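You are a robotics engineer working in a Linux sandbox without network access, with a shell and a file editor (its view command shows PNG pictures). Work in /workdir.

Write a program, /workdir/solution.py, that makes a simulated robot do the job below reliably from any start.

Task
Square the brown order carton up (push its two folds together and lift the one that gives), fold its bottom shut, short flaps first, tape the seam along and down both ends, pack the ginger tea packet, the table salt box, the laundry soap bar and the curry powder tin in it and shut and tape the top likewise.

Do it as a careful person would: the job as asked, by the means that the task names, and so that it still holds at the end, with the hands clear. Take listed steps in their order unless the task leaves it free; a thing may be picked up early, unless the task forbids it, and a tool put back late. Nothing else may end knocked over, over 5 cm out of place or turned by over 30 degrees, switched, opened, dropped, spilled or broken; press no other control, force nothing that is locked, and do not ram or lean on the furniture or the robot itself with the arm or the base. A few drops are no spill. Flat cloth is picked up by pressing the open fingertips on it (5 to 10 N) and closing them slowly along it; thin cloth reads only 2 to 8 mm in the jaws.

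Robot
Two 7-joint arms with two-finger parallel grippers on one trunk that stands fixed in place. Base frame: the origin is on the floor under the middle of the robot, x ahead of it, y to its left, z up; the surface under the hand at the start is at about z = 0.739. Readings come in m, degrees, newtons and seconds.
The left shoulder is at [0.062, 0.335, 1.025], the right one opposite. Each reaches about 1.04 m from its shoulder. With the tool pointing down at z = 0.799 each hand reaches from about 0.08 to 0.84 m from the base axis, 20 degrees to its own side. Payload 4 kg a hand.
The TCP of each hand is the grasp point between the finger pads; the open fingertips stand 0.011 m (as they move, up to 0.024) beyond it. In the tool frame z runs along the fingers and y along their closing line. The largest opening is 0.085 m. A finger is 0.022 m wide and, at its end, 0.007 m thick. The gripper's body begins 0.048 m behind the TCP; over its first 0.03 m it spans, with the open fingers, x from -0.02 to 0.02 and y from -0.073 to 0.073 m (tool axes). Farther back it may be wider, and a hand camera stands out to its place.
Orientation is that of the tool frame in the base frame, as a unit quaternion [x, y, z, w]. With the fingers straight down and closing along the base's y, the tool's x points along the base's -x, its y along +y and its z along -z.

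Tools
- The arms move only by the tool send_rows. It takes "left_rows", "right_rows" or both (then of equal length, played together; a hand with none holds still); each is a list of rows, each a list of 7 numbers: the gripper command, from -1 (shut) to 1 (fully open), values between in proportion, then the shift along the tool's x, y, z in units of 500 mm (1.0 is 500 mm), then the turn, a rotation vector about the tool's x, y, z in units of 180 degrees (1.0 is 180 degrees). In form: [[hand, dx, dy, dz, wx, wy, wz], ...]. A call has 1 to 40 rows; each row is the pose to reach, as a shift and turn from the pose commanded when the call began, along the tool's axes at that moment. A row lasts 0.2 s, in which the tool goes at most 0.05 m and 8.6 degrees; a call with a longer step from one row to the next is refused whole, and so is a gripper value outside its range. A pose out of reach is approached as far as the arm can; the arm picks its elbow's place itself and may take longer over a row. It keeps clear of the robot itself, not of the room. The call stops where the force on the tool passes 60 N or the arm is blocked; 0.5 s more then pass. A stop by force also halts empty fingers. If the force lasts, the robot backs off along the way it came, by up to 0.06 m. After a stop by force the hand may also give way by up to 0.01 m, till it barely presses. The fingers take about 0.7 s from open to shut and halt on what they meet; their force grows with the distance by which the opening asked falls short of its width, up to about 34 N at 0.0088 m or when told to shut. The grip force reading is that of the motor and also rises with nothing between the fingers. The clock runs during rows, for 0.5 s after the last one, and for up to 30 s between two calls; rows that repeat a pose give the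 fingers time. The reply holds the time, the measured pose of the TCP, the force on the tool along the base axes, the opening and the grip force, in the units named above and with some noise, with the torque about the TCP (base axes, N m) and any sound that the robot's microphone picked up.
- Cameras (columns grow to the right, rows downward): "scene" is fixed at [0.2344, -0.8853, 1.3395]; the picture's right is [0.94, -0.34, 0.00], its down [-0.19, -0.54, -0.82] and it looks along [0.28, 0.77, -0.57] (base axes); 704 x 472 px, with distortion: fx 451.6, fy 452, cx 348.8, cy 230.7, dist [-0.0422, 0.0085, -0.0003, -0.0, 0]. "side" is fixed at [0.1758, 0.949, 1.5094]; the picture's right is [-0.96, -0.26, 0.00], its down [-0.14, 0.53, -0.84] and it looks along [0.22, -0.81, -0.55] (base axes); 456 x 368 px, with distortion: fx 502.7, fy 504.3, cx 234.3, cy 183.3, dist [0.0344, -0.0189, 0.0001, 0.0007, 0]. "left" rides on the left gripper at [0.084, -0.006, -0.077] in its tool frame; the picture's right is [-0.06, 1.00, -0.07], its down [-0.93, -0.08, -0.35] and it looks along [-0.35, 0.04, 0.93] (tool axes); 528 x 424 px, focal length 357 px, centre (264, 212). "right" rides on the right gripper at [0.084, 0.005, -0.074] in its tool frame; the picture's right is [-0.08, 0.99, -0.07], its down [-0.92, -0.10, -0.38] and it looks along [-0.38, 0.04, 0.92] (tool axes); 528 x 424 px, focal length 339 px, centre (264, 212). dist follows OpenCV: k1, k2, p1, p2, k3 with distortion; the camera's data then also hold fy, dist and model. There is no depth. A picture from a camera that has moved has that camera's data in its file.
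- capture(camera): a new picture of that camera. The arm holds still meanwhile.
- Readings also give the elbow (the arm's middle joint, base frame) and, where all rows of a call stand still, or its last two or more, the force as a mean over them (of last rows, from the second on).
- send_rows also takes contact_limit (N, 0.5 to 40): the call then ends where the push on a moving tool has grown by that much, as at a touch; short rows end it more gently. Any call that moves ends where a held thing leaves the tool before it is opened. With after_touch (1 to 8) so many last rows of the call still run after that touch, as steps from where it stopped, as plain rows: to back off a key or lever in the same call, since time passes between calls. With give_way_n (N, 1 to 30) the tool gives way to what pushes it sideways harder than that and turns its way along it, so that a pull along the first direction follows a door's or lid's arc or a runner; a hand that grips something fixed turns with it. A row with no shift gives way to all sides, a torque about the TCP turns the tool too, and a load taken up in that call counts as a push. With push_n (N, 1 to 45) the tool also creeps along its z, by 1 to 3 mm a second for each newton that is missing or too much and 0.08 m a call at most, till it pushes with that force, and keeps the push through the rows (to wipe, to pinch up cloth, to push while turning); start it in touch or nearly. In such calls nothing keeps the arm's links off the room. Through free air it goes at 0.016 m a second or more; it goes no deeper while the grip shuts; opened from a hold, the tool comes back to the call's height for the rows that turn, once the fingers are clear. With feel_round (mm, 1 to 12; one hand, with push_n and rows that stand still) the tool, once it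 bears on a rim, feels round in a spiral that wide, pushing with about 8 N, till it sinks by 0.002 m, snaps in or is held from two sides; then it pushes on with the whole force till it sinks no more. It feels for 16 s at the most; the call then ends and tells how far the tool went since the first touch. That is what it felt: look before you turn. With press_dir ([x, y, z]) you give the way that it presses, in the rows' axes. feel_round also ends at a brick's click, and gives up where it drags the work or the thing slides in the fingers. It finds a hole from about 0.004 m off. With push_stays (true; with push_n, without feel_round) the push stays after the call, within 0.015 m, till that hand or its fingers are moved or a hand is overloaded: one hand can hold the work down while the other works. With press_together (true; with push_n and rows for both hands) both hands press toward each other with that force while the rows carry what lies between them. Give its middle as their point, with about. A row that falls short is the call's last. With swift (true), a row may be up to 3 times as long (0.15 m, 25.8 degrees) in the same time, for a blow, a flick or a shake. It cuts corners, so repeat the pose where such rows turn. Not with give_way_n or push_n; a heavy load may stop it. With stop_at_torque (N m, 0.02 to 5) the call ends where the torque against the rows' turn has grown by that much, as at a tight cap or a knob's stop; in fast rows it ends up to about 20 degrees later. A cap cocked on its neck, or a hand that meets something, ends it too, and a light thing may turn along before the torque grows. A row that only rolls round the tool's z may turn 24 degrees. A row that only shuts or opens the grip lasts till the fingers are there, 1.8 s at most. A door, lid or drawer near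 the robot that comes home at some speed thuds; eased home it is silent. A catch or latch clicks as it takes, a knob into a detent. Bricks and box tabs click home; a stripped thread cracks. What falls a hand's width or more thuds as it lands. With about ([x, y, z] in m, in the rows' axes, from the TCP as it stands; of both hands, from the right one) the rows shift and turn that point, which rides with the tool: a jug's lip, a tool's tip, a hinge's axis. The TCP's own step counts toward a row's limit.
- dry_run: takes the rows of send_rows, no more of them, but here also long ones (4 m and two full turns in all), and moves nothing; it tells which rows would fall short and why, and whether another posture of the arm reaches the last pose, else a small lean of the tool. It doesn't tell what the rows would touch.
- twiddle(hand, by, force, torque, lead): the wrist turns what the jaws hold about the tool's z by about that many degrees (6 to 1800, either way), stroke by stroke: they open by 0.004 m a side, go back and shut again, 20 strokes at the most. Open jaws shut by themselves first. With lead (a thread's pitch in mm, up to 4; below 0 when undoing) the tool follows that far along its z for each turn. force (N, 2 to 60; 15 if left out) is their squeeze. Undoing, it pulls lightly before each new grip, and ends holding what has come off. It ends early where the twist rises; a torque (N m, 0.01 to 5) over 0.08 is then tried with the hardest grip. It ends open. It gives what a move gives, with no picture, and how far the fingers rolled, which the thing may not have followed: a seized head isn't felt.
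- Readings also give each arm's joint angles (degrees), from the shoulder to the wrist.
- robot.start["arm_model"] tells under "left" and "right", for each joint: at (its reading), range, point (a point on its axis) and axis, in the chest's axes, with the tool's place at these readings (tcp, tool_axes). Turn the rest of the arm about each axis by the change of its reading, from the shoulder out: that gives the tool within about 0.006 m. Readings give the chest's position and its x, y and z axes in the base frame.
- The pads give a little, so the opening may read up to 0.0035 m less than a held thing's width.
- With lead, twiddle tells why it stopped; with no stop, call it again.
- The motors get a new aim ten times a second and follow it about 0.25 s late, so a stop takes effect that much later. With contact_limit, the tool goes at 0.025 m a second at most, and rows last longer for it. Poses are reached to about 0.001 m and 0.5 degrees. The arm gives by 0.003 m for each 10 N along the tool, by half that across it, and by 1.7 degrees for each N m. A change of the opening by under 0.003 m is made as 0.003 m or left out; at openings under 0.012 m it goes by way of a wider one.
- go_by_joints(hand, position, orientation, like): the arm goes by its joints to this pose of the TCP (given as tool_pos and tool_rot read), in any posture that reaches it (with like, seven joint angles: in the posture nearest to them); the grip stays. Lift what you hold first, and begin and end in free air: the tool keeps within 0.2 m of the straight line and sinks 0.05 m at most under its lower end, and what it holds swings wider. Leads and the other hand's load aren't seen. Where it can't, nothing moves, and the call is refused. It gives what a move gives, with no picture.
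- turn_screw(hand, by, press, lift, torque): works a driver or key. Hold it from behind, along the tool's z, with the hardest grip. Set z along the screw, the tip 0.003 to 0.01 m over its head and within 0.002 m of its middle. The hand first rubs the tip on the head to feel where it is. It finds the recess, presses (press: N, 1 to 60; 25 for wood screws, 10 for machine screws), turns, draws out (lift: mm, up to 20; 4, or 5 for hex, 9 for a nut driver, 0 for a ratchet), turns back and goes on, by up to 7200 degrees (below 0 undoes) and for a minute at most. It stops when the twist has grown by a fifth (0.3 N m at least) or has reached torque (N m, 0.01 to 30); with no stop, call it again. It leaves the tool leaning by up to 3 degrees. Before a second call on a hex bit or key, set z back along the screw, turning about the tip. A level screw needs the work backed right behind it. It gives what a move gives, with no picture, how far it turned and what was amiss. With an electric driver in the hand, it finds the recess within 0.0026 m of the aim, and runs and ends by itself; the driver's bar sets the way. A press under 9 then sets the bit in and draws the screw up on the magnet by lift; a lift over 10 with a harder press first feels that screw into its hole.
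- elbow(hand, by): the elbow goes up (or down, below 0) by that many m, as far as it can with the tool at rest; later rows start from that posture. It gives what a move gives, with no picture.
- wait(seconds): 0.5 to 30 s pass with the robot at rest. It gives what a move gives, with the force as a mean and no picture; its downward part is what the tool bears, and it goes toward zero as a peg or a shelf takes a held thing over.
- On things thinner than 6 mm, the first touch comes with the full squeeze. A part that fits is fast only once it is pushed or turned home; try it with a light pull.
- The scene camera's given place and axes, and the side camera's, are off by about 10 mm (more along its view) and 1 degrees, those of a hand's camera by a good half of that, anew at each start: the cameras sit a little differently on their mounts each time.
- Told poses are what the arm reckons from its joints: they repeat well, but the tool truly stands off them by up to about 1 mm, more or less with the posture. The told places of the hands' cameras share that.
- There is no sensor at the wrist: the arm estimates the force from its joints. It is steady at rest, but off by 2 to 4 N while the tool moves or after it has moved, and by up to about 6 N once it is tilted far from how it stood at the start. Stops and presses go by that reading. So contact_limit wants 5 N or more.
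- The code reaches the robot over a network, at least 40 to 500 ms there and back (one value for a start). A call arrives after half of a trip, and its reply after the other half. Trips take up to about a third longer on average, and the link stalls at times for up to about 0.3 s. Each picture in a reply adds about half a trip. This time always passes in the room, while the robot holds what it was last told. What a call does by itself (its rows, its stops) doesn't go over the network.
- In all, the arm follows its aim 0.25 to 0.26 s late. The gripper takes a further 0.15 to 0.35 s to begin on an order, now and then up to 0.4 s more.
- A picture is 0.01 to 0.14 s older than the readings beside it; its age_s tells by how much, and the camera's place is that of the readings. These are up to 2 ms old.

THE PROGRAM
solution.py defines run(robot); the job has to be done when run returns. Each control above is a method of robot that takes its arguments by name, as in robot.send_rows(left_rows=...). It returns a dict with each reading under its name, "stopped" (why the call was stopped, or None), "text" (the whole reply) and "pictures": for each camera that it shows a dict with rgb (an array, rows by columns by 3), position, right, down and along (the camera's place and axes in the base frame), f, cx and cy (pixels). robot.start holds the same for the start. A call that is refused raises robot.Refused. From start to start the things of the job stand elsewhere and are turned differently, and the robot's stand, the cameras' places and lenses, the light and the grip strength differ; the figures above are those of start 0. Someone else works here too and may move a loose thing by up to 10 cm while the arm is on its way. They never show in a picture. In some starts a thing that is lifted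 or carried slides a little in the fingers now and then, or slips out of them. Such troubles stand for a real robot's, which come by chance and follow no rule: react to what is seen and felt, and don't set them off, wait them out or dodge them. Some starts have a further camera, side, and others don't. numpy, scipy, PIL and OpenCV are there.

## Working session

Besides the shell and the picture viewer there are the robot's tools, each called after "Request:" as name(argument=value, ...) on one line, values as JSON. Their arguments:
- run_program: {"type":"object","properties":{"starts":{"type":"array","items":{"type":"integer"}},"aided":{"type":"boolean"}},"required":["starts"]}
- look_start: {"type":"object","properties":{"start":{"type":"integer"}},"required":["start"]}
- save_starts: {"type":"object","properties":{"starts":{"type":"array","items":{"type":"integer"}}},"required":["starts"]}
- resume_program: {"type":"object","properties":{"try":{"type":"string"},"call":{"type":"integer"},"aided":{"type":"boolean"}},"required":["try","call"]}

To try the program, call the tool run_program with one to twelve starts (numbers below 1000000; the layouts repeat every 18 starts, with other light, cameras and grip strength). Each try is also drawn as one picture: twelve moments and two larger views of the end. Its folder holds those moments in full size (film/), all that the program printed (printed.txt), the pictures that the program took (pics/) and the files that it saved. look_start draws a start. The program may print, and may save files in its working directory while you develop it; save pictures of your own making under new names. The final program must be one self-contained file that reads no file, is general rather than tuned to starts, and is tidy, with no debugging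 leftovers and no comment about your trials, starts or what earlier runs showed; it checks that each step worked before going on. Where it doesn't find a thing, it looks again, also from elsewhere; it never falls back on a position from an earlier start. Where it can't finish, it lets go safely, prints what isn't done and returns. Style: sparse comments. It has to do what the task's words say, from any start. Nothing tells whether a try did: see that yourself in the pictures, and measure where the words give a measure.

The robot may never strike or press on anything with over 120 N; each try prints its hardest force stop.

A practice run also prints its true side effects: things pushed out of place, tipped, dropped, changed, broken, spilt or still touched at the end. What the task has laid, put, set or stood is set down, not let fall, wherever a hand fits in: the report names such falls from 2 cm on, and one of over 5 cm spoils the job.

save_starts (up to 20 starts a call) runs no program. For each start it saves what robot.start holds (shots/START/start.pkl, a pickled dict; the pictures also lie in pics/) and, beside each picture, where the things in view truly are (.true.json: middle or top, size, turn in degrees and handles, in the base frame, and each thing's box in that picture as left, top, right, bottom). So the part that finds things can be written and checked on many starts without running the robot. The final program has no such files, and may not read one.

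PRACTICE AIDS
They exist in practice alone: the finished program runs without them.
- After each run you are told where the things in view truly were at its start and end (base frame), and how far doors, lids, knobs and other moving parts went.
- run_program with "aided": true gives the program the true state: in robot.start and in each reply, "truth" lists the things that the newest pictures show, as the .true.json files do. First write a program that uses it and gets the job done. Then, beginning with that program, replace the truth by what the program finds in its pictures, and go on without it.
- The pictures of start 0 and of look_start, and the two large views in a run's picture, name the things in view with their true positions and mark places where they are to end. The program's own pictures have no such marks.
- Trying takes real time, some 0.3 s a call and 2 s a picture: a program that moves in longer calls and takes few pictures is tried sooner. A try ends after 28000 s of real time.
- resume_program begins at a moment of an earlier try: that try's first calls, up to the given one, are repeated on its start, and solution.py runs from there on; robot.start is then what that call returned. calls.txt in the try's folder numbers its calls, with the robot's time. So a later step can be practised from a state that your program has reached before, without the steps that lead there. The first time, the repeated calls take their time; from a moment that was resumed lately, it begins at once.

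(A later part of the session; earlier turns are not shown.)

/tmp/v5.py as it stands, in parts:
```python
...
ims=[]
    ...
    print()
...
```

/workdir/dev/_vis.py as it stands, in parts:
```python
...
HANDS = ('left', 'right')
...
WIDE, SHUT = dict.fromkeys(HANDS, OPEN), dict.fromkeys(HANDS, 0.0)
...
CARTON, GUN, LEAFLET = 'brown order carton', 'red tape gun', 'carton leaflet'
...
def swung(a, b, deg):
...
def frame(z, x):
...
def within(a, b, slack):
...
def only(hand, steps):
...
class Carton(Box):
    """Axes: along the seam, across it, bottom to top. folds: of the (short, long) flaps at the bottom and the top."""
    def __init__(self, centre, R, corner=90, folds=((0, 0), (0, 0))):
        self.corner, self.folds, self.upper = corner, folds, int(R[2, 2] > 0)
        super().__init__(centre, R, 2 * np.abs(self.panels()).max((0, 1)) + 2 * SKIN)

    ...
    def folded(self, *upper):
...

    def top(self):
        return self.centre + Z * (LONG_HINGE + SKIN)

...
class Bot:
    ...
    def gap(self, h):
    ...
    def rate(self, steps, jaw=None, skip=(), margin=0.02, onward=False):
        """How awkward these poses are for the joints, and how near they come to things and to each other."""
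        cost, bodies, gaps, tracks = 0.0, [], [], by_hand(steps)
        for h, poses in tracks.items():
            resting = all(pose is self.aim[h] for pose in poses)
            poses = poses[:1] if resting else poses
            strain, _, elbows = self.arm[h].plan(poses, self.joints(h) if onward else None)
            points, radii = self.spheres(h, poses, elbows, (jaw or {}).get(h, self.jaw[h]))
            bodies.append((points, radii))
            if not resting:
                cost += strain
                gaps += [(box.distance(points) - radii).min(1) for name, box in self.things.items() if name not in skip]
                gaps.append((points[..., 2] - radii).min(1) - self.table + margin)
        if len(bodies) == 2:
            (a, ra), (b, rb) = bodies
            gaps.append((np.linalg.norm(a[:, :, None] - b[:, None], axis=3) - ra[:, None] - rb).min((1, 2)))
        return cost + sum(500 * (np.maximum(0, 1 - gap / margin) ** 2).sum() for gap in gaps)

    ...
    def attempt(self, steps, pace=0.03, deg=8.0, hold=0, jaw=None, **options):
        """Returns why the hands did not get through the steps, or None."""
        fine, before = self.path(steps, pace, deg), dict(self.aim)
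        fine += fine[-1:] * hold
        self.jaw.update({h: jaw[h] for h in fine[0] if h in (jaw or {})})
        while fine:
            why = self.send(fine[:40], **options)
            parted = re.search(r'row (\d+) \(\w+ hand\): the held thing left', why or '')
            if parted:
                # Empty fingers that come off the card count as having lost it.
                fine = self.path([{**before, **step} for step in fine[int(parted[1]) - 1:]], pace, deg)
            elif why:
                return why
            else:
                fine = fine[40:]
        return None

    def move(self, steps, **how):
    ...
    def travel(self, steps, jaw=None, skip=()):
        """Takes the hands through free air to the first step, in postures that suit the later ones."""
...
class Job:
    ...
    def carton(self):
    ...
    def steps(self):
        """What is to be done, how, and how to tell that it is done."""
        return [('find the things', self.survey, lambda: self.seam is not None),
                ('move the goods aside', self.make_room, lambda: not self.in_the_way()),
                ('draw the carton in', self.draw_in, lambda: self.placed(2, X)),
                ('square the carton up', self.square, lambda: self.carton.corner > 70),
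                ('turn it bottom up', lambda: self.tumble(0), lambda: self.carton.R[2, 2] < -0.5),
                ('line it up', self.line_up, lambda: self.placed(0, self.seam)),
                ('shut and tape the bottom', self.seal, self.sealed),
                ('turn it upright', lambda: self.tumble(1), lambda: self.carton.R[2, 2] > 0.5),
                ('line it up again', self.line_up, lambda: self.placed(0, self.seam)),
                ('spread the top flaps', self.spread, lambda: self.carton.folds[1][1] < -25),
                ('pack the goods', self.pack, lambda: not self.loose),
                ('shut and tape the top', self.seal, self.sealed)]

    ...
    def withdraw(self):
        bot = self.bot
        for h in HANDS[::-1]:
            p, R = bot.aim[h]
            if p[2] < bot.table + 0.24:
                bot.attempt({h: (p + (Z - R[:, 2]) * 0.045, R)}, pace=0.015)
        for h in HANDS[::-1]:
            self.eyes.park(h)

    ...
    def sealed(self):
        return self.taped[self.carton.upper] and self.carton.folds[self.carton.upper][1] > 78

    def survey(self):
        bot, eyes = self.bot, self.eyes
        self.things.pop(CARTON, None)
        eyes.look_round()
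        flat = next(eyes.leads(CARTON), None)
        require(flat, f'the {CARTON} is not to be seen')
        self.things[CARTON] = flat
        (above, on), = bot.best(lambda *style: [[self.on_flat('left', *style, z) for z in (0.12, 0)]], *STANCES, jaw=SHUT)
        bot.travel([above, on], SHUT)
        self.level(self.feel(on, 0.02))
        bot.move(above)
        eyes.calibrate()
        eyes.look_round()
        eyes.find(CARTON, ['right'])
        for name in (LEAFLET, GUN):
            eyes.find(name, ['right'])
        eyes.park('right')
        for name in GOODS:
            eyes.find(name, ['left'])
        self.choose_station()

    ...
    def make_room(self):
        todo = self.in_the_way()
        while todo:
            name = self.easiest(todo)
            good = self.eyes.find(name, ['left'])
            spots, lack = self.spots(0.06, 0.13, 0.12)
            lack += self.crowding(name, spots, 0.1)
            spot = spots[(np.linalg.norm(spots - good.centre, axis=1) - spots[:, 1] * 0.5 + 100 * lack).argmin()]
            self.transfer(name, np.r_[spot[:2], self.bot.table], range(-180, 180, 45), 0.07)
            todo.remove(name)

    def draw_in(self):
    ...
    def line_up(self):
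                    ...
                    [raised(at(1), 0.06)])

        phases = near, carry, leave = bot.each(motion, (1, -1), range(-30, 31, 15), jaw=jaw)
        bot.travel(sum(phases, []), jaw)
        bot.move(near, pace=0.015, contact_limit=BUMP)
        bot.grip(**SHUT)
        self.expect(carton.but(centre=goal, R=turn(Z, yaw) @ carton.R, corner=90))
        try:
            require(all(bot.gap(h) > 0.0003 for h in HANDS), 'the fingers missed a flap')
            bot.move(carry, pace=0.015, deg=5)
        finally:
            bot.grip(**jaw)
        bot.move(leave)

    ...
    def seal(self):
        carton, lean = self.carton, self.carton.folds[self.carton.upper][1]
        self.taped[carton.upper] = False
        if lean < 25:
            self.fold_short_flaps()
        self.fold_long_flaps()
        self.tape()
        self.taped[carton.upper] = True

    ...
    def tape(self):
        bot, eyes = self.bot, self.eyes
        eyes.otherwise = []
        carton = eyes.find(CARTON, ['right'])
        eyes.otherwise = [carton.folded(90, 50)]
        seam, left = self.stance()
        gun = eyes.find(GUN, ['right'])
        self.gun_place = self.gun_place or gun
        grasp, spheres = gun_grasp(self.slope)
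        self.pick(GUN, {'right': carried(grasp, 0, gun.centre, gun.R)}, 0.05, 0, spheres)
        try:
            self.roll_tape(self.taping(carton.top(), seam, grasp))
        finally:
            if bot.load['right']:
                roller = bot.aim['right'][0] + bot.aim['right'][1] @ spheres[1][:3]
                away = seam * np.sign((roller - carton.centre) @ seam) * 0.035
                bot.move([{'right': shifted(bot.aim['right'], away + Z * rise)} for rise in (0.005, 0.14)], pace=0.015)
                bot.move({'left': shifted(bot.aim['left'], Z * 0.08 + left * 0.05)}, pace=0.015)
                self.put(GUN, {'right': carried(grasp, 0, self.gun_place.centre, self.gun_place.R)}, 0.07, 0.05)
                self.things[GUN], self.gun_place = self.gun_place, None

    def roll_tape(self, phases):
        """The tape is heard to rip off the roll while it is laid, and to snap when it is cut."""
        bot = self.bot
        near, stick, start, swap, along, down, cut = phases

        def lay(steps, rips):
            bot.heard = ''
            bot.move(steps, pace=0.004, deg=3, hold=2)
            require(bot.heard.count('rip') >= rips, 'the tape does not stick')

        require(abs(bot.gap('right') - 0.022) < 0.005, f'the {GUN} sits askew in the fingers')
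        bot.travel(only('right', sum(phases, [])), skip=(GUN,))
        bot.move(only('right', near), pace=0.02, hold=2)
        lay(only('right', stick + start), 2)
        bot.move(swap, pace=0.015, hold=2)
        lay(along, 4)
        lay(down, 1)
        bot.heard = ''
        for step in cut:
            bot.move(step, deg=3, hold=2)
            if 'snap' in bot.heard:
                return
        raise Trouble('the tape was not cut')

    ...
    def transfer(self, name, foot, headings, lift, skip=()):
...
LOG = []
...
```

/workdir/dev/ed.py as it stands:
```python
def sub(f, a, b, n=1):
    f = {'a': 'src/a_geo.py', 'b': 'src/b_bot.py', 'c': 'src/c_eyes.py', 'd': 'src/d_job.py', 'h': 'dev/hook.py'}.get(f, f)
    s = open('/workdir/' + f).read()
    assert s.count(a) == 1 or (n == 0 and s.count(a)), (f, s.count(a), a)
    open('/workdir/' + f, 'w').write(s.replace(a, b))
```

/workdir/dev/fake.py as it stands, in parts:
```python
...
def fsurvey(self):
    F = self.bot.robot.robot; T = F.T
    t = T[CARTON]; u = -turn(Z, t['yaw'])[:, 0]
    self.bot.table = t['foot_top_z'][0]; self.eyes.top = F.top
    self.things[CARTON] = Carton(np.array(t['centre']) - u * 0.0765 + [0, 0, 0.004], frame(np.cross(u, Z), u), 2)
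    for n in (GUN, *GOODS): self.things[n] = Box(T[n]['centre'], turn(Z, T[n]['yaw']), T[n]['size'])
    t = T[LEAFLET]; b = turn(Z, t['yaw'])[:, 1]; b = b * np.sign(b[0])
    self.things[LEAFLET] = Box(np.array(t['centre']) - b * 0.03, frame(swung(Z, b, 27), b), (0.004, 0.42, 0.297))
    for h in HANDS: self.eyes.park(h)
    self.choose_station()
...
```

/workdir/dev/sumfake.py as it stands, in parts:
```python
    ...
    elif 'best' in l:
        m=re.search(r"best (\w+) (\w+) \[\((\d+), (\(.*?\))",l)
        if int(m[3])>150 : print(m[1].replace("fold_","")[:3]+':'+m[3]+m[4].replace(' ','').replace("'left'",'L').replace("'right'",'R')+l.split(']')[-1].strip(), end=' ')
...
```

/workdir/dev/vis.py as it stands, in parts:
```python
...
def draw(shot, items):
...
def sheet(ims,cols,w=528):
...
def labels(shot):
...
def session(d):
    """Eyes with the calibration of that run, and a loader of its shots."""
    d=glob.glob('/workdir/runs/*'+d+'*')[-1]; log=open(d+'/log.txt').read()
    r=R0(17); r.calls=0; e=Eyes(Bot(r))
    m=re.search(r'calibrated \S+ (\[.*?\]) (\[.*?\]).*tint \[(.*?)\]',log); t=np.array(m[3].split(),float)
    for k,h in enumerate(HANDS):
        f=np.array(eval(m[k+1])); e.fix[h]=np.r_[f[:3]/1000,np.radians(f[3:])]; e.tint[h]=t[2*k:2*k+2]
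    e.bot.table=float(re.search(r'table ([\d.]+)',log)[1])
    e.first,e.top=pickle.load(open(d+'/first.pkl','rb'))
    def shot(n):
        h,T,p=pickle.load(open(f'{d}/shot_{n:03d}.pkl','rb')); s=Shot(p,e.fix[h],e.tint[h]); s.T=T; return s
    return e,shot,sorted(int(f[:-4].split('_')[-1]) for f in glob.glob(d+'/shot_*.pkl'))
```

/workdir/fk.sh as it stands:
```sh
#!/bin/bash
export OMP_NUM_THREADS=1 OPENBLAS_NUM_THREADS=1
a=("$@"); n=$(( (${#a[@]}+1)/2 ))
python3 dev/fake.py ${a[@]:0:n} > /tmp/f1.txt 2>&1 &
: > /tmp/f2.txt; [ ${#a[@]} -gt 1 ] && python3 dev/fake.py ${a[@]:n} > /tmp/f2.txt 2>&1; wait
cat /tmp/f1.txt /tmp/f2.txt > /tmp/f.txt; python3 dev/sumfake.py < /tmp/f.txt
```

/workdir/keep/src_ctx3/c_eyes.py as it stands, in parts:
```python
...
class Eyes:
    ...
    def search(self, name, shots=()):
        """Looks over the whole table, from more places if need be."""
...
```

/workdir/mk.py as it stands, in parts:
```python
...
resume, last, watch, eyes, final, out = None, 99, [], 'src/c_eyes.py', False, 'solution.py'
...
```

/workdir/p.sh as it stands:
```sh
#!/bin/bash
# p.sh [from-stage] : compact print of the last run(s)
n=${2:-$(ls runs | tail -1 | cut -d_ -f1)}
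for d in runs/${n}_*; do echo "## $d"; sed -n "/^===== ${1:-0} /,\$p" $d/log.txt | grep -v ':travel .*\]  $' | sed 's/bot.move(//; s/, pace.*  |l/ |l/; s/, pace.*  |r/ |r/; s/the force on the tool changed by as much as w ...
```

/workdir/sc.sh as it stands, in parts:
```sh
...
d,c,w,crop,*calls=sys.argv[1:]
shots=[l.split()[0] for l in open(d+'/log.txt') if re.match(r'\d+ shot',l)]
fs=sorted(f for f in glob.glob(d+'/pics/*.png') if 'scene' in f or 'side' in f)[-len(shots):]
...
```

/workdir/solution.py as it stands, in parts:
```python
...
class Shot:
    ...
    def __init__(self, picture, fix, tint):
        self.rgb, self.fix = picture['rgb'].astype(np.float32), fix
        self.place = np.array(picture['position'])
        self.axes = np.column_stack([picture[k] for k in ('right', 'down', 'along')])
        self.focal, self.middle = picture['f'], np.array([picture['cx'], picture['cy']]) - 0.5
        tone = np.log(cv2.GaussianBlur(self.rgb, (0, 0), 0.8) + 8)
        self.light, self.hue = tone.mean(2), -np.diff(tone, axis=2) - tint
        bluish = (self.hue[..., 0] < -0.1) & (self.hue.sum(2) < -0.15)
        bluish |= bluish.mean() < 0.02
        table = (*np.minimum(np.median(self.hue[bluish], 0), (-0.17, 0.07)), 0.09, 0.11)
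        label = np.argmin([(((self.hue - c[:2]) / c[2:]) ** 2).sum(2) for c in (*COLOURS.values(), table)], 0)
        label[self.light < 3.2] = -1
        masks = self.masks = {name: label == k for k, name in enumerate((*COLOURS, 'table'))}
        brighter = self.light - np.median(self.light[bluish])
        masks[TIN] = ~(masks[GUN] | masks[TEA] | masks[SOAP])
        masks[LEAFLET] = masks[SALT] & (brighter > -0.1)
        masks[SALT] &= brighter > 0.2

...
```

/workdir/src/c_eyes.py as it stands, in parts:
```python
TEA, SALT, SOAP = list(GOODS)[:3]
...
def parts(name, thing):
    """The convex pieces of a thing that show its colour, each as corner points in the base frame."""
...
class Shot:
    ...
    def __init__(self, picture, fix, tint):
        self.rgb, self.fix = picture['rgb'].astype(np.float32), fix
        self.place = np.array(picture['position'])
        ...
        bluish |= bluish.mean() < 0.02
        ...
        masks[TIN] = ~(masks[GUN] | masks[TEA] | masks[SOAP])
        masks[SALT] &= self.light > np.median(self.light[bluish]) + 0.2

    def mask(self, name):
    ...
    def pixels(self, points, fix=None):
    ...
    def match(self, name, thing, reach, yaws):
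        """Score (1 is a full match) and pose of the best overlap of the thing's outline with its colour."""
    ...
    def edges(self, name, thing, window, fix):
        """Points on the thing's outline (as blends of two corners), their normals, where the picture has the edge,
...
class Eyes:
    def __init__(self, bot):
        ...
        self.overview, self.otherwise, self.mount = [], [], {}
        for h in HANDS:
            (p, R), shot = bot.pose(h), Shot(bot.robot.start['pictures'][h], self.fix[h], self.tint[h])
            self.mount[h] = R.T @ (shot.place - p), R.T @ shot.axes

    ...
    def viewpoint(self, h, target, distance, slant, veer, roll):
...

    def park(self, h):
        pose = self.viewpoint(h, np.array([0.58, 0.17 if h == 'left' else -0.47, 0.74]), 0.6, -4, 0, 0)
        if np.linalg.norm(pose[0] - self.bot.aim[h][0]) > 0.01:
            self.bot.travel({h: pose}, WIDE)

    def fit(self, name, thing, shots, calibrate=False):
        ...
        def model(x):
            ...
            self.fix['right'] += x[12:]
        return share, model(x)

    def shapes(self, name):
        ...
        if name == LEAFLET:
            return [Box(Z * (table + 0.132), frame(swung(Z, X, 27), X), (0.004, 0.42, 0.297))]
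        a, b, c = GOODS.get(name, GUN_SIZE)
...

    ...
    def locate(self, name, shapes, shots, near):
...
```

View /workdir/v/a.png

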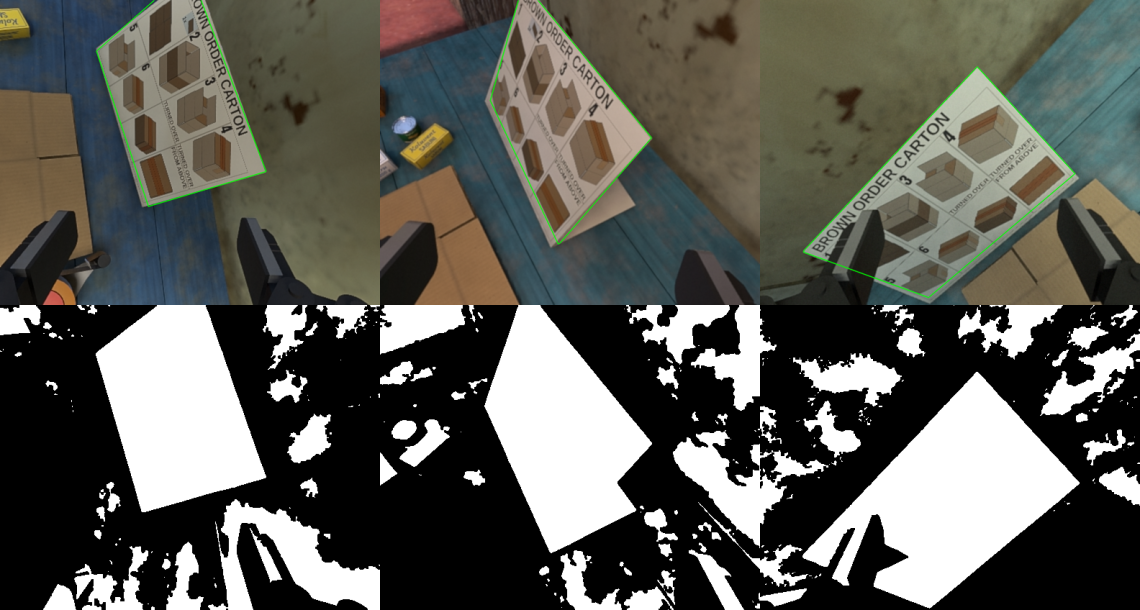

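```bash
cd /workdir && sed -i 's/swung(Z, X, 27), X), (0.004, 0.42, 0.297)/swung(Z, X, 29.5), X), (0.002, 0.42, 0.303)/' src/c_eyes.py && sed -i 's/b \* 0.03, frame(swung(Z, b, 27), b), (0.004, 0.42, 0.297)/b * 0.02, frame(swung(Z, b, 29.5), b), (0.002, 0.42, 0.303)/' dev/fake.py && python3 /tmp/v5.py | cut -c1-70; rm -rf runs/042*/shot_[12]*.pkl runs/042*/pics; ./mk.py
```

```text
['s86', 'f103'] [13. -2.] 0; ['s83', 'f101'] [13. -1.] 1; ['s9'] [ 5. 
['s89', 'f80'] [10.  0.] 1; ['s11'] [14. -3.] 3; ['s15'] [ 14. -11.] -
['s77', 'f96'] [11.  0.] 1; ['s91', 'f100'] [12.  1.] 0; ['s5'] [38. 7
```

Request:
run_program(starts=[180], aided=true)

```text
start 180: the program ran to its end; ended at 1044 s after 356 calls; force stops 1, the hardest at 76 N; side effects: none; picture: runs/043_start180/film.png
truly, at the start (base frame, m): brown order carton middle [0.46, -0.254, 0.74], turned -91.0 degrees; ginger tea packet middle [0.32, 0.086, 0.757], turned -19.0 degrees; brown order carton inside top [0.416, -0.253, 0.817], turned -91.0 degrees; table salt box middle [0.578, 0.218, 0.759], turned 7.0 degrees; laundry soap bar middle [0.47, -0.008, 0.756], turned -162.0 degrees; curry powder tin middle [0.416, 0.238, 0.76], turned 12.0 degrees; brown order carton left wall middle [0.461, -0.224, 0.747], turned to 2.0 degrees (shut 90.0, open 0.0); brown order carton left top flap middle [0.546, -0.226, 0.747], turned to 0.0 degrees (shut 90.0, open 0.0); brown order carton back wall middle [0.456, -0.404, 0.75], turned to 178.0 degrees (shut 90.0, open 0.0); brown order carton left bottom flap middle [0.376, -0.222, 0.747], turned to 0.0 degrees (shut 90.0, open 0.0); brown order carton front top flap middle [0.549, -0.257, 0.74], turned to 0.0 degrees (shut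 90.0, open 0.0); brown order carton front bottom flap middle [0.371, -0.252, 0.74], turned to 0.0 degrees (shut 90.0, open 0.0); brown order carton back top flap middle [0.545, -0.407, 0.75], turned to 0.0 degrees (shut 90.0, open 0.0); brown order carton back bottom flap middle [0.367, -0.402, 0.75], turned to 0.0 degrees (shut 90.0, open 0.0); brown order carton right wall middle [0.456, -0.435, 0.743], turned to 2.0 degrees (shut 90.0, open 0.0); brown order carton right bottom flap middle [0.371, -0.432, 0.743], turned to -0.0 degrees (shut 90.0, open 0.0)
truly, at the end (base frame, m): brown order carton middle [0.474, -0.063, 0.791], turned 13.0 degrees; ginger tea packet middle [0.329, 0.349, 0.757], turned -90.0 degrees; brown order carton inside top [0.492, -0.137, 0.746], turned 13.0 degrees; table salt box middle [0.46, -0.148, 0.766], turned -76.0 degrees; laundry soap bar middle [0.532, -0.13, 0.763], turned 104.0 degrees; curry powder tin middle [0.533, -0.117, 0.801], turned 75.0 degrees; brown order carton back top flap middle [0.52, -0.233, 0.873], turned to -36.3 degrees (shut 90.0, open 0.0)
truly, parts that move: brown order carton left wall turns from 90 (shut) to 0 (open) degrees: 2 at the start, 2 to 134.9 on the way, 87.6 at the end; brown order carton left top flap turns from 90 (shut) to 0 (open) degrees: 0 at the start, -0.1 to 0.4 on the way, -0.1 at the end; brown order carton back wall turns from 90 (shut) to 0 (open) degrees: 178 at the start, 45.1 to 178 on the way, 92.4 at the end; brown order carton left bottom flap turns from 90 (shut) to 0 (open) degrees: 0 at the start, -0.5 to 100.4 on the way, 89.7 at the end; brown order carton front top flap turns from 90 (shut) to 0 (open) degrees: 0 at the start, -66.6 to 1.6 on the way, -35.3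 at the end; brown order carton front bottom flap turns from 90 (shut) to 0 (open) degrees: 0 at the start, -1.8 to 90.3 on the way, 90.1 at the end; brown order carton back top flap turns from 90 (shut) to 0 (open) degrees: 0 at the start, -68.5 to 4.9 on the way, -36.3 at the end; brown order carton back bottom flap turns from 90 (shut) to 0 (open) degrees: 0 at the start, -1.4 to 90.3 on the way, 90.1 at the end
reached 10 pack the goods setbacks 2
```

```bash
cd /workdir && cat > dev/sum.py <<'E'
#!/usr/bin/env python3
# anomalies of runs: sum.py [run-prefix]
import sys,re,glob
pre=sys.argv[1] if len(sys.argv)>1 else sorted(glob.glob('/workdir/runs/*'))[-1].split('/')[-1][:3]
for d in sorted(glob.glob(f'/workdir/runs/{pre}*')):
    n=int(d.split('start')[1]); print('##',d.split('/')[-1],'layout',n%18); st=''; tape=[]; felt=[]
    try: L=open(d+'/log.txt').read().split('\n')
    except OSError: continue
    for l in L:
        l=re.sub(r'\s+',' ',l).strip().replace('bot.move(','').replace('[ ','[')
        l=re.sub(r'the force on the tool changed by as much as was asked.*got','CONTACT',l)
        show=False
        if l.startswith('====='): st=l.split()[1]
        elif l.startswith('felt'): felt.append(l.split()[1])
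        elif l.startswith('find'):
            f=sorted(int(x) for x in re.findall(r' f(\d+)',l)) or [int(x) for x in re.findall(r' s(-?\d+)',l)][-1:]
            e=re.search(r'err \[(.*?)\] dy(\S+)',l); m=re.search(r'moved \[(.*?)\] (\d+)',l)
            show=not f or f[-1]<60 or (e and (max(abs(float(x)) for x in e[1].split())>3.5 or abs(float(e[2]))>2.5 and 'curry' not in l)) or (m and st!='0' and max(abs(float(x)) for x in m[1].split())>15)
            l=l.split('|')[0]+(m[0] if m else '')
        elif l.startswith('confirm'):
            m=re.search(r'[fs](-?\d+)/?(\d*)$',l); show=int(m[1])<45 or int(m[2] or 0)>4
        elif l.startswith('best'): show=int(re.search(r'\[\((\d+)',l)[1])>600
        elif l.startswith('!! way'): show=bool(re.search(r'-\d\d@|S\d{4}',l))
        elif l.startswith('calibrated'): show=float(l.split()[1])<0.7
        elif re.match(r'\d+ \d+s ',l):
            F=max([abs(int(x)) for m in re.findall(r'F\[(.*?)\]',l) for x in m.split()] or [0])
            rest=re.sub(r'^.*g\d+( d\[.*?\])?( q\[.*?\])?','',l).strip()
            if 'roll_tape' in l and re.fullmatch(r'((rip|snap),? ?)+',rest): tape.append(rest.replace('rip','r').replace('snap','S').replace(', ','')); rest=''
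            if 'feel:' in l and 'CONTACT' in rest: rest=''
            show=rest or F>(6 if 'travel' in l else 27)
            l=re.sub(r' q\[.*?\]','',l) if 'CONTACT' in l or 'held thing' in l else l
        elif re.match(r'\d+ shot',l): pass
        else: show=l and not l.startswith(('File','^'))
        if show: print(f'[{st}]',l[:230])
    print('   felt',*felt,'tape',*tape, 'time', ([l.split()[1] for l in L if re.match(r'\d+ \d+s ',l)] or [0])[-1])
E
chmod +x dev/sum.py; dev/sum.py
```

```text
## 043_start180 layout 0
[0] station [0.49 -0.14 0.758] 195 100 flat [0.459 -0.33 0.745] in the way 2
[1] !! way park 5004 l11-r2:-18@9/39
[1] 68 164s transfer:travel |r F[3 -1 0] gap85 g0 q[30 33 -22 105 17 42 37] stopped in row 10 (right hand): the force on the tool passed its limit at 76 N (the readings are from after the stop) (hand on the other arm); the commanded p
[1] 69 166s transfer:travel go_by_joints |r F[0 2 0] gap85 g0 q[33 33 -22 104 25 52 23] stopped (right hand): the arm was blocked (hand on the other arm); the commanded pose is now the measured one
[1] 70 168s transfer:travel |r F[0 -1 -2] gap85 g0 q[28 25 -20 106 23 55 18] stopped in row 5 (left hand): the arm was blocked (hand on the other arm); the commanded pose is now the measured one
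[1] Setback: stopped in row 5 (left hand): the arm was blocked (hand on the other arm); the commanded pose is now the measured one
[1] 71 170s withdraw:bot.attempt({h: (p + (Z - R[:, 2]) |r F[-4 5 -48] gap81 g0 d[-9 -3 -36]
[1] 72 171s withdraw:travel |r F[0 1 0] gap85 g0 q[18 18 -22 95 14 78 38] stopped in row 4 (left hand): the arm was blocked (hand on the other arm); the commanded pose is now the measured one
[6] 167 456s fold_long_flaps:{'right': shifted(bot.aim |r F[2 3 -2] gap85 g0 d[0 0 -75] stopped in row 3 (right hand): the held thing left the tool; the commanded pose is now the measured one
[7] find 219 s75 s73 f58 f34 brown orde err [-0.8 2.8 -11.6] dy-40.4 corner 82.7 folds [89. 78. 0. 0.] moved [1. 3.] 0
[7] find 233 s68 s72 f51 f33 brown orde err [0.2 -1.3 13. ] dy0.2 corner 87.9 folds [89. 78. 5. 9.] moved [1. -0.] 1
[8] find 244 s75 s74 f58 f57 brown orde err [3.2 -0.3 13. ] dy-0.4 corner 88.1 folds [89. 78. 6. 9.] moved [3. 0.] 1
[9] find 254 s69 s69 f53 f51 brown orde err [2.6 -0.8 13. ] dy0.0 corner 87.9 folds [89. 78. 6. -36.] moved [0. -0.] 0
[10] find 270 s68 f52 brown orde err [3.4 -0.8 13. ] dy-0.1 corner 88.2 folds [89. 78. 6. -36.] moved [0. -0.] 0
[10] find 286 s61 f51 brown orde err [1.5 9.5 13. ] dy0.4 corner 88.4 folds [89. 78. 5. -28.] moved [2. 12.] 1
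[10] find 323 s63 f48 s46 s40 s15 s46 s61 f49 s19 s62 s23 s30 s21 s52 s46 s27 brown orde at [0.495 -0.128 0.804] y-167 moved [0. 0.] 0moved [0. 0.] 0
[10] Setback: the brown order carton is not to be seen
[10] find 355 s64 f50 s45 s39 s14 s45 s66 f46 s20 s61 s21 s31 s64 f49 s15 s17 s53 s45 s27 brown orde at [0.495 -0.128 0.804] y-167 moved [0. 0.] 0moved [0. 0.] 0
[10] FAILED Traceback (most recent call last):
[10] job.achieve(action, done)
[10] ~~~~~~~~~~~^^^^^^^^^^^^^^
[10] self.eyes.find(CARTON)
[10] ~~~~~~~~~~~~~~^^^^^^^^
[10] return _find(self, name, *a, **k)
[10] raise Trouble(f'the {name} is not to be seen')
[10] <run_path>.Trouble: the brown order carton is not to be seen
   felt -2.0 0.6 -0.4 tape rrrr rrr rrrrrr r rr S time 1043s
```

```bash
cd /workdir && W=170 ./p.sh 1 | sed -n '/^===== 2/,/^===== 7/p' | sed 's/  */ /g; s/brown orde//' | grep -v 'best.*\[(\([0-9]\|[0-9][0-9]\),'
```

```text
===== 2 draw the carton in call 99 cpu 13
103 247s draw_in:near) |l F[-1 1 0] gap0 g33 |r F[2 0 2] gap0 g32 
104 255s draw_in:slide |l F[-1 -4 7] gap0 g31 d[ 0 -4 5] |r F[ 0 -6 14] gap0 g31 d[ 1 -3 6] 
105 257s draw_in:leave) |l F[ 0 0 -1] gap0 g33 |r F[ 1 0 -1] gap0 g32 
 find 109 s93 f77  err [1.6 0.4 1.8] dy0.0 corner 2.0 folds [0 0 0 0] | [0.488, -0.07, 0.74] y-90.0 t0 moved [-0. -7.] 0
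===== 3 square the carton up call 109 cpu 13
 confirm 113  f60/1
114 280s feel:raised(step, doubt) |l F[-1 0 -1] gap0 g33 
115 282s feel:require(bot.attempt(raised(step, - |l F[-1 0 1] gap0 g32 d[-1 0 11] q[ 52 50 38 98 -49 47 -80] stopped in row 7 (left hand): CONTACT 
116 283s feel:raised(step, rise + 0.005 |l F[0 0 0] gap0 g34 
 felt 0.6 table 0.7387 true [0.739, 0.781]
117 285s feel:raised(step, doubt) |r F[ 0 0 -1] gap85 g0 
118 288s feel:require(bot.attempt(raised(step, - |r F[2 0 2] gap86 g0 d[ 0 0 10] q[ 6 42 14 110 -35 34 34] stopped in row 9 (right hand): CONTACT 
119 289s feel:raised(step, rise + 0.005 |r F[ 2 0 -1] gap85 g0 
 felt -0.4 table 0.7377 true [0.739, 0.781]
120 290s square:ready |l F[0 1 0] gap0 g33 |r F[ 3 0 -2] gap85 g0 
121 292s square:touch |l F[-1 7 1] gap0 g31 d[1 4 0] |r F[ 2 -8 0] gap85 g0 d[ 0 -4 -1] 
122 295s square:push |l F[-2 13 0] gap0 g31 d[ 1 11 -2] |r F[ 2 -15 0] gap86 g1 d[ 2 -10 1] 
123 296s square:push |l F[-3 15 0] gap0 g31 d[ 2 10 -2] |r F[ 2 -16 2] gap86 g0 d[ 1 -7 2] 
124 300s square:lift |l F[-1 6 -4] gap0 g33 d[ 1 5 -2] |r F[ 1 -1 18] gap86 g2 d[ 3 1 11] 
125 302s square:leave) |l F[-2 -2 -3] gap0 g33 |r F[ 3 0 12] gap86 g2 d[2 1 7] 
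126 308s square:crease |l F[-2 -2 -3] gap0 g33 |r F[3 0 4] gap86 g0 d[0 0 1] 
127 310s square:ease) |l F[-2 -2 -2] gap0 g32 |r F[ 1 0 -2] gap85 g0 
 find 132 s87 s87 s76 s65 f76 f36 f33 f18  at [ 0.489 -0.159 0.817] y90 moved [ -0. -12.] 0
===== 4 turn it bottom up call 132 cpu 15
 best tumble motion [(271, ('right', -40, 55))] rS271q6=111@16/17
135 341s tumble:near) |l F[-2 -2 -4] gap85 g0 |r F[4 0 1] gap85 g0 d[-2 1 -1] 
136 344s tumble:close |l F[-5 7 -2] gap86 g2 d[ 1 4 -1] |r F[ 3 -8 -1] gap85 g0 d[ 1 -5 0] 
137 350s tumble:why = bot.attempt(carry |l F[-3 5 -5] gap86 g3 d[ 2 5 -1] |r F[ 2 -9 1] gap85 g0 d[ 0 -3 0] 
138 352s tumble:release |l F[-4 -5 -5] gap85 g0 |r F[2 2 0] gap85 g0 
139 354s tumble:leave) |l F[-3 -4 -5] gap85 g0 |r F[ 3 -1 -2] gap85 g0 
 !! way view 435 rS215q6=109@0/23
 find 144 s71 s44 f77 f36  err [ 0.8 -1.1 -1.1] dy0.5 corner 91.2 folds [1. 1. 0. 0.] | rw:91 [0.415, -0.139, 0.865] y-91.0 t90 moved [3. 1.] 1
===== 5 line it up call 144 cpu 16
147 389s line_up:near |l F[ 0 -1 -1] gap35 g0 |r F[2 1 1] gap35 g0 
148 391s line_up:bot.grip(**SHUT) |l F[ 0 0 -1] gap4 g36 |r F[2 1 1] gap4 g36 
149 397s line_up:carry |l F[-3 -1 -1] gap4 g36 |r F[4 0 1] gap4 g36 
150 398s line_up:bot.grip(**jaw) |l F[ 0 -2 -1] gap35 g0 |r F[2 0 1] gap35 g0 
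151 400s line_up:leave) |l F[-1 -1 -4] gap35 g0 |r F[ 2 0 -1] gap35 g0 
 find 155 s78 s53 f65 f26  err [ 3.5 -0. -1.1] dy0.4 corner 88.4 folds [1. 0. 0. 0.] | rw:90 [0.47, -0.066, 0.865] y-165.0 t90 moved [ 2. -1.] 0
===== 6 shut and tape the bottom call 155 cpu 17
158 427s fold_short_flaps:near) |l F[ 0 -1 0] gap0 g21 |r F[ 1 0 -1] gap85 g0 
159 431s fold_short_flaps:folding |l F[-3 -1 6] gap0 g21 d[-1 -2 5] |r F[ 7 1 11] gap87 g4 d[4 1 7] 
160 434s fold_short_flaps:bot.insist(folding[-1], hold=8) |l F[-5 -2 8] gap0 g21 d[-3 -3 5] |r F[10 1 4] gap85 g0 d[4 1 3] 
161 435s fold_short_flaps:only('left', gone)) |l F[ 2 -2 -1] gap0 g21 
162 436s fold_short_flaps:bot.insist({'right': folding[-1][' |r F[2 1 3] gap86 g0 d[-1 1 2] 
165 448s fold_long_flaps:near) |l F[-1 -1 -2] gap0 g21 
166 454s fold_long_flaps:folding |l F[-6 2 17] gap0 g30 d[-1 -1 11] 
167 456s fold_long_flaps:{'right': shifted(bot.aim |r F[ 2 3 -2] gap85 g0 d[ 0 0 -75] q[ 31 27 15 90 -7 64 -89] stopped in row 3 (right hand): the held thing l
168 458s fold_long_flaps:{'right': shifted(bot.aim |l F[-4 -3 20] gap0 g31 d[ 0 -3 11] |r F[ 2 0 -1] gap85 g0 
170 462s fold_long_flaps:near) |r F[ 2 0 -1] gap0 g32 
171 467s fold_long_flaps:folding |r F[ 1 -4 19] gap0 g31 d[ 1 -2 11] 
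172 472s fold_long_flaps:[{'left': shifted(bot.aim |l F[-2 3 15] gap0 g31 d[ 2 -1 11] 
173 474s fold_long_flaps:{'right': shifted(bot.aim |r F[ 2 1 -2] gap0 g32 
 find 175 s56 f77  err [-2.6 0.6 -1.1] dy-0.8 corner 90.0 folds [90. 90. 0. 0.] | rbf:90 fbf:90 bbf:86 rw:88 lbf:90 btf:5 [0.475, -0.08, 0.865] y-168.0 t90
 find 178 s80 f100 red tape g at [ 0.467 -0.607 0.767] y53 moved [-0. -0.] 0
 confirm 181 red tape g f87/1
182 495s pick:take |r F[2 1 0] gap50 g0 
183 497s pick:bot.grip(**{h: squeeze}) |r F[2 1 0] gap22 g41 
184 499s pick:raised(take, 0.07) |r F[ 2 0 -5] gap22 g41 
187 509s roll_tape:only('right', near) |r F[ 5 -1 -5] gap22 g42 
188 518s roll_tape:lay(only('right', stick + start), |r F[8 1 4] gap22 g41 d[-1 0 6] rip, rip, rip, rip
189 520s roll_tape:swap |l F[-5 0 19] gap0 g31 d[ 0 -2 11] |r F[7 1 5] gap22 g41 d[-1 0 6] 
190 529s roll_tape:lay(along, 4) |l F[-5 -1 19] gap0 g31 d[ 0 -2 11] |r F[ 7 1 11] gap24 g41 d[0 2 7] rip, rip, rip
191 538s roll_tape:lay(along, 4) |l F[-5 -1 19] gap0 g31 d[ 0 -2 11] |r F[ 5 -1 -2] gap22 g41 rip, rip, rip, rip, rip, rip
192 540s roll_tape:lay(along, 4) |l F[-5 -1 19] gap0 g31 d[ 0 -2 11] |r F[ 0 -2 -3] gap22 g40 rip
193 544s roll_tape:lay(down, 1) |l F[-4 -1 19] gap0 g31 d[ 1 -2 11] |r F[ 1 -3 -3] gap22 g41 rip, rip
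194 546s roll_tape:step, deg=3, hold=2) |l F[-4 -1 19] gap0 g31 d[ 1 -2 11] |r F[-1 -2 -6] gap22 g41 
195 548s roll_tape:step, deg=3, hold=2) |l F[-3 -1 19] gap0 g30 d[ 2 -2 11] |r F[ 0 -2 -7] gap22 g41 snap
196 551s tape:[{'right': shifted(bot.ai |r F[ 4 -2 -7] gap22 g41 
197 553s tape:{'left': shifted(bot.aim[ |l F[-1 -2 -2] gap0 g21 d[ 0 1 -2] 
 !! way put 1084 rS509q6=112@10/26
200 563s put:bot.attempt(raised(place, -0.001), |r F[2 0 0] gap22 g41 d[0 0 2] 
201 565s put:bot.grip(**{h: opening}) |r F[2 0 1] gap51 g0 
202 567s put:raised(place, height), pa |r F[ 2 1 -2] gap51 g0 
 find 208 s53 s49 f73 f74  err [ 0.7 -1.5 -1.1] dy0.4 corner 87.9 folds [89. 78. 0. 0.] | fbf:90 bbf:90 rbf:90 lbf:90 rw:88 [0.474, -0.073, 0.865] y-168.0 t
===== 7 turn it upright call 208 cpu 20
```

```bash
cd /workdir && python3 - <<'E'
exec(open('dev/ed.py').read())
sub('c','''        return share, model(x)
''','''        fitted = model(x)
        # Flaps that are nearly down hardly show in the outline.
        return share, fitted.folded(90, 90) if name == CARTON and fitted.lean() > 68 else fitted
''')
sub('a','''    def top(self):''','''    def lean(self):
        """How far the upper long flaps are folded in."""
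        return self.folds[self.upper][1]

    def top(self):''')
sub('a',"int(R[2, 2] > 0)","int(R[2, 2] > 0.5)")
sub('d',"self.carton.folds[self.carton.upper][1] > 78","self.carton.lean() == 90")
sub('d',"self.carton.folds[1][1] < -25","self.carton.lean() < -25")
sub('d','''        carton, lean = self.carton, self.carton.folds[self.carton.upper][1]
        self.taped[carton.upper] = False
        if lean < 25:''','''        self.taped[self.carton.upper] = False
        if self.carton.lean() < 25:''')
sub('d',"self.taped[carton.upper] = True","self.taped[self.carton.upper] = True")
sub('d',"bot.gap(h) > 0.0003","bot.gap(h) > 0.002")
sub('d','''            self.transfer(name, np.r_[spot[:2], self.bot.table], range(-180, 180, 45), 0.07)
''','''            self.transfer(name, np.r_[spot[:2], self.bot.table], range(-180, 180, 45), 0.07)
            self.eyes.park('right')
''')
sub('c','''    def park(self, h):
        pose = self.viewpoint(h, np.array([0.58, 0.17 if h == 'left' else -0.47, 0.74]), 0.6, -4, 0, 0)
        if np.linalg.norm(pose[0] - self.bot.aim[h][0]) > 0.01:
            self.bot.travel({h: pose}, WIDE)
''','''    def park(self, *hands):
        poses = {h: self.viewpoint(h, np.array([0.58, 0.17 if h == 'left' else -0.47, 0.74]), 0.6, -4, 0, 0) for h in hands}
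        self.bot.travel({h: pose for h, pose in poses.items() if not within(pose, self.bot.aim[h], 0.01)}, WIDE)
''')
sub('c','''        for h in HANDS:
            self.park(h)
        self.chart''','''        self.park(*HANDS)
        self.chart''')
sub('d','''        for h in HANDS[::-1]:
            self.eyes.park(h)
''','''        self.eyes.park(*HANDS)
''')
sub('b','''        return cost + sum(500 * (np.maximum(0, 1 - gap / margin) ** 2).sum() for gap in gaps)''','''        return cost + sum(500 * (np.maximum(0, 1 - gap / margin) ** 2 + np.maximum(0, gap / -0.002) ** 2).sum() for gap in gaps)''')
sub('d',"lay(only('right', stick + start), 2)","lay(only('right', stick + start), 3)")
sub('d',"lay(along, 4)","lay(along, 6)")
E
cat > /tmp/v6.py <<'E'
exec(open('/workdir/dev/vis.py').read())
e,shot,ns=session('043_'); ims=[]
for n,c in ((208,Carton([0.489,-0.146,0.864],frame(-Z,swung(X,Y,12)),88,((90,90),(0,0)))),(286,Carton([0.493,-0.137,0.791],frame(Z,swung(X,Y,13)),88,((90,90),(0,-36))))):
    S=[shot(n-1),shot(n)]; LOG.clear()
    sc,t=e.locate(CARTON,[c],S,c.centre); print(LOG,t.centre,t.folds)
    for s in S:
        im=draw(s,[]); ed=s.edges(CARTON,t,3,s.fix); lb=labels(s)
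        for p in parts(CARTON,t): cv2.polylines(lb,[cv2.convexHull((s.pixels(p)*16).astype(np.int32))],True,(0,255,0),1,cv2.LINE_AA,4)
        for p in ed[4]: cv2.circle(im,tuple(map(int,p.round())),1,(0,255,0),-1)
        ims+=[im,lb]
sheet(ims,4,380)
E
python3 /tmp/v6.py
```

```text
['s53', 'f73'] [ 0.489 -0.15   0.864] [(90, 90), array([0., 0.])]
['s68', 'f79'] [ 0.497 -0.139  0.791] [array([90., 90.]), array([  0.884, -34.556])]
```

View /workdir/v/a.png

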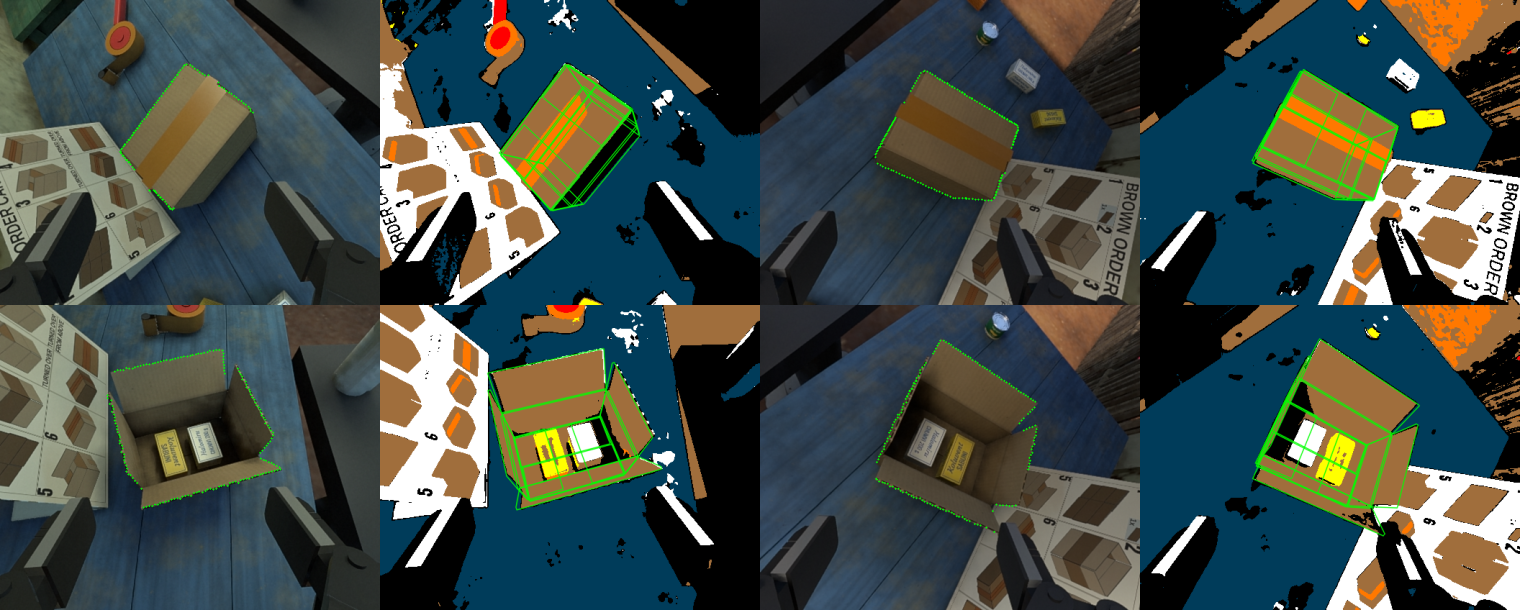

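```bash
cd /workdir && python3 - <<'E'
exec(open('dev/ed.py').read())
sub('c','''        masks[SALT] &= self.light > np.median(self.light[bluish]) + 0.2
''','''        brighter = self.light - np.median(self.light[bluish])
        masks[CARTON] |= masks[TEA] | masks[SALT] & (brighter < 0) & (self.hue.sum(2) > 0.15)   # tape, and shade
        masks[SALT] &= brighter > 0.2
''')
E
python3 /tmp/v6.py
./mk.py
```

```text
['s89', 'f79'] [ 0.489 -0.15   0.864] [(90, 90), array([0., 0.])]
['s70', 'f79'] [ 0.497 -0.139  0.791] [array([90., 90.]), array([  0.863, -34.75 ])]
```

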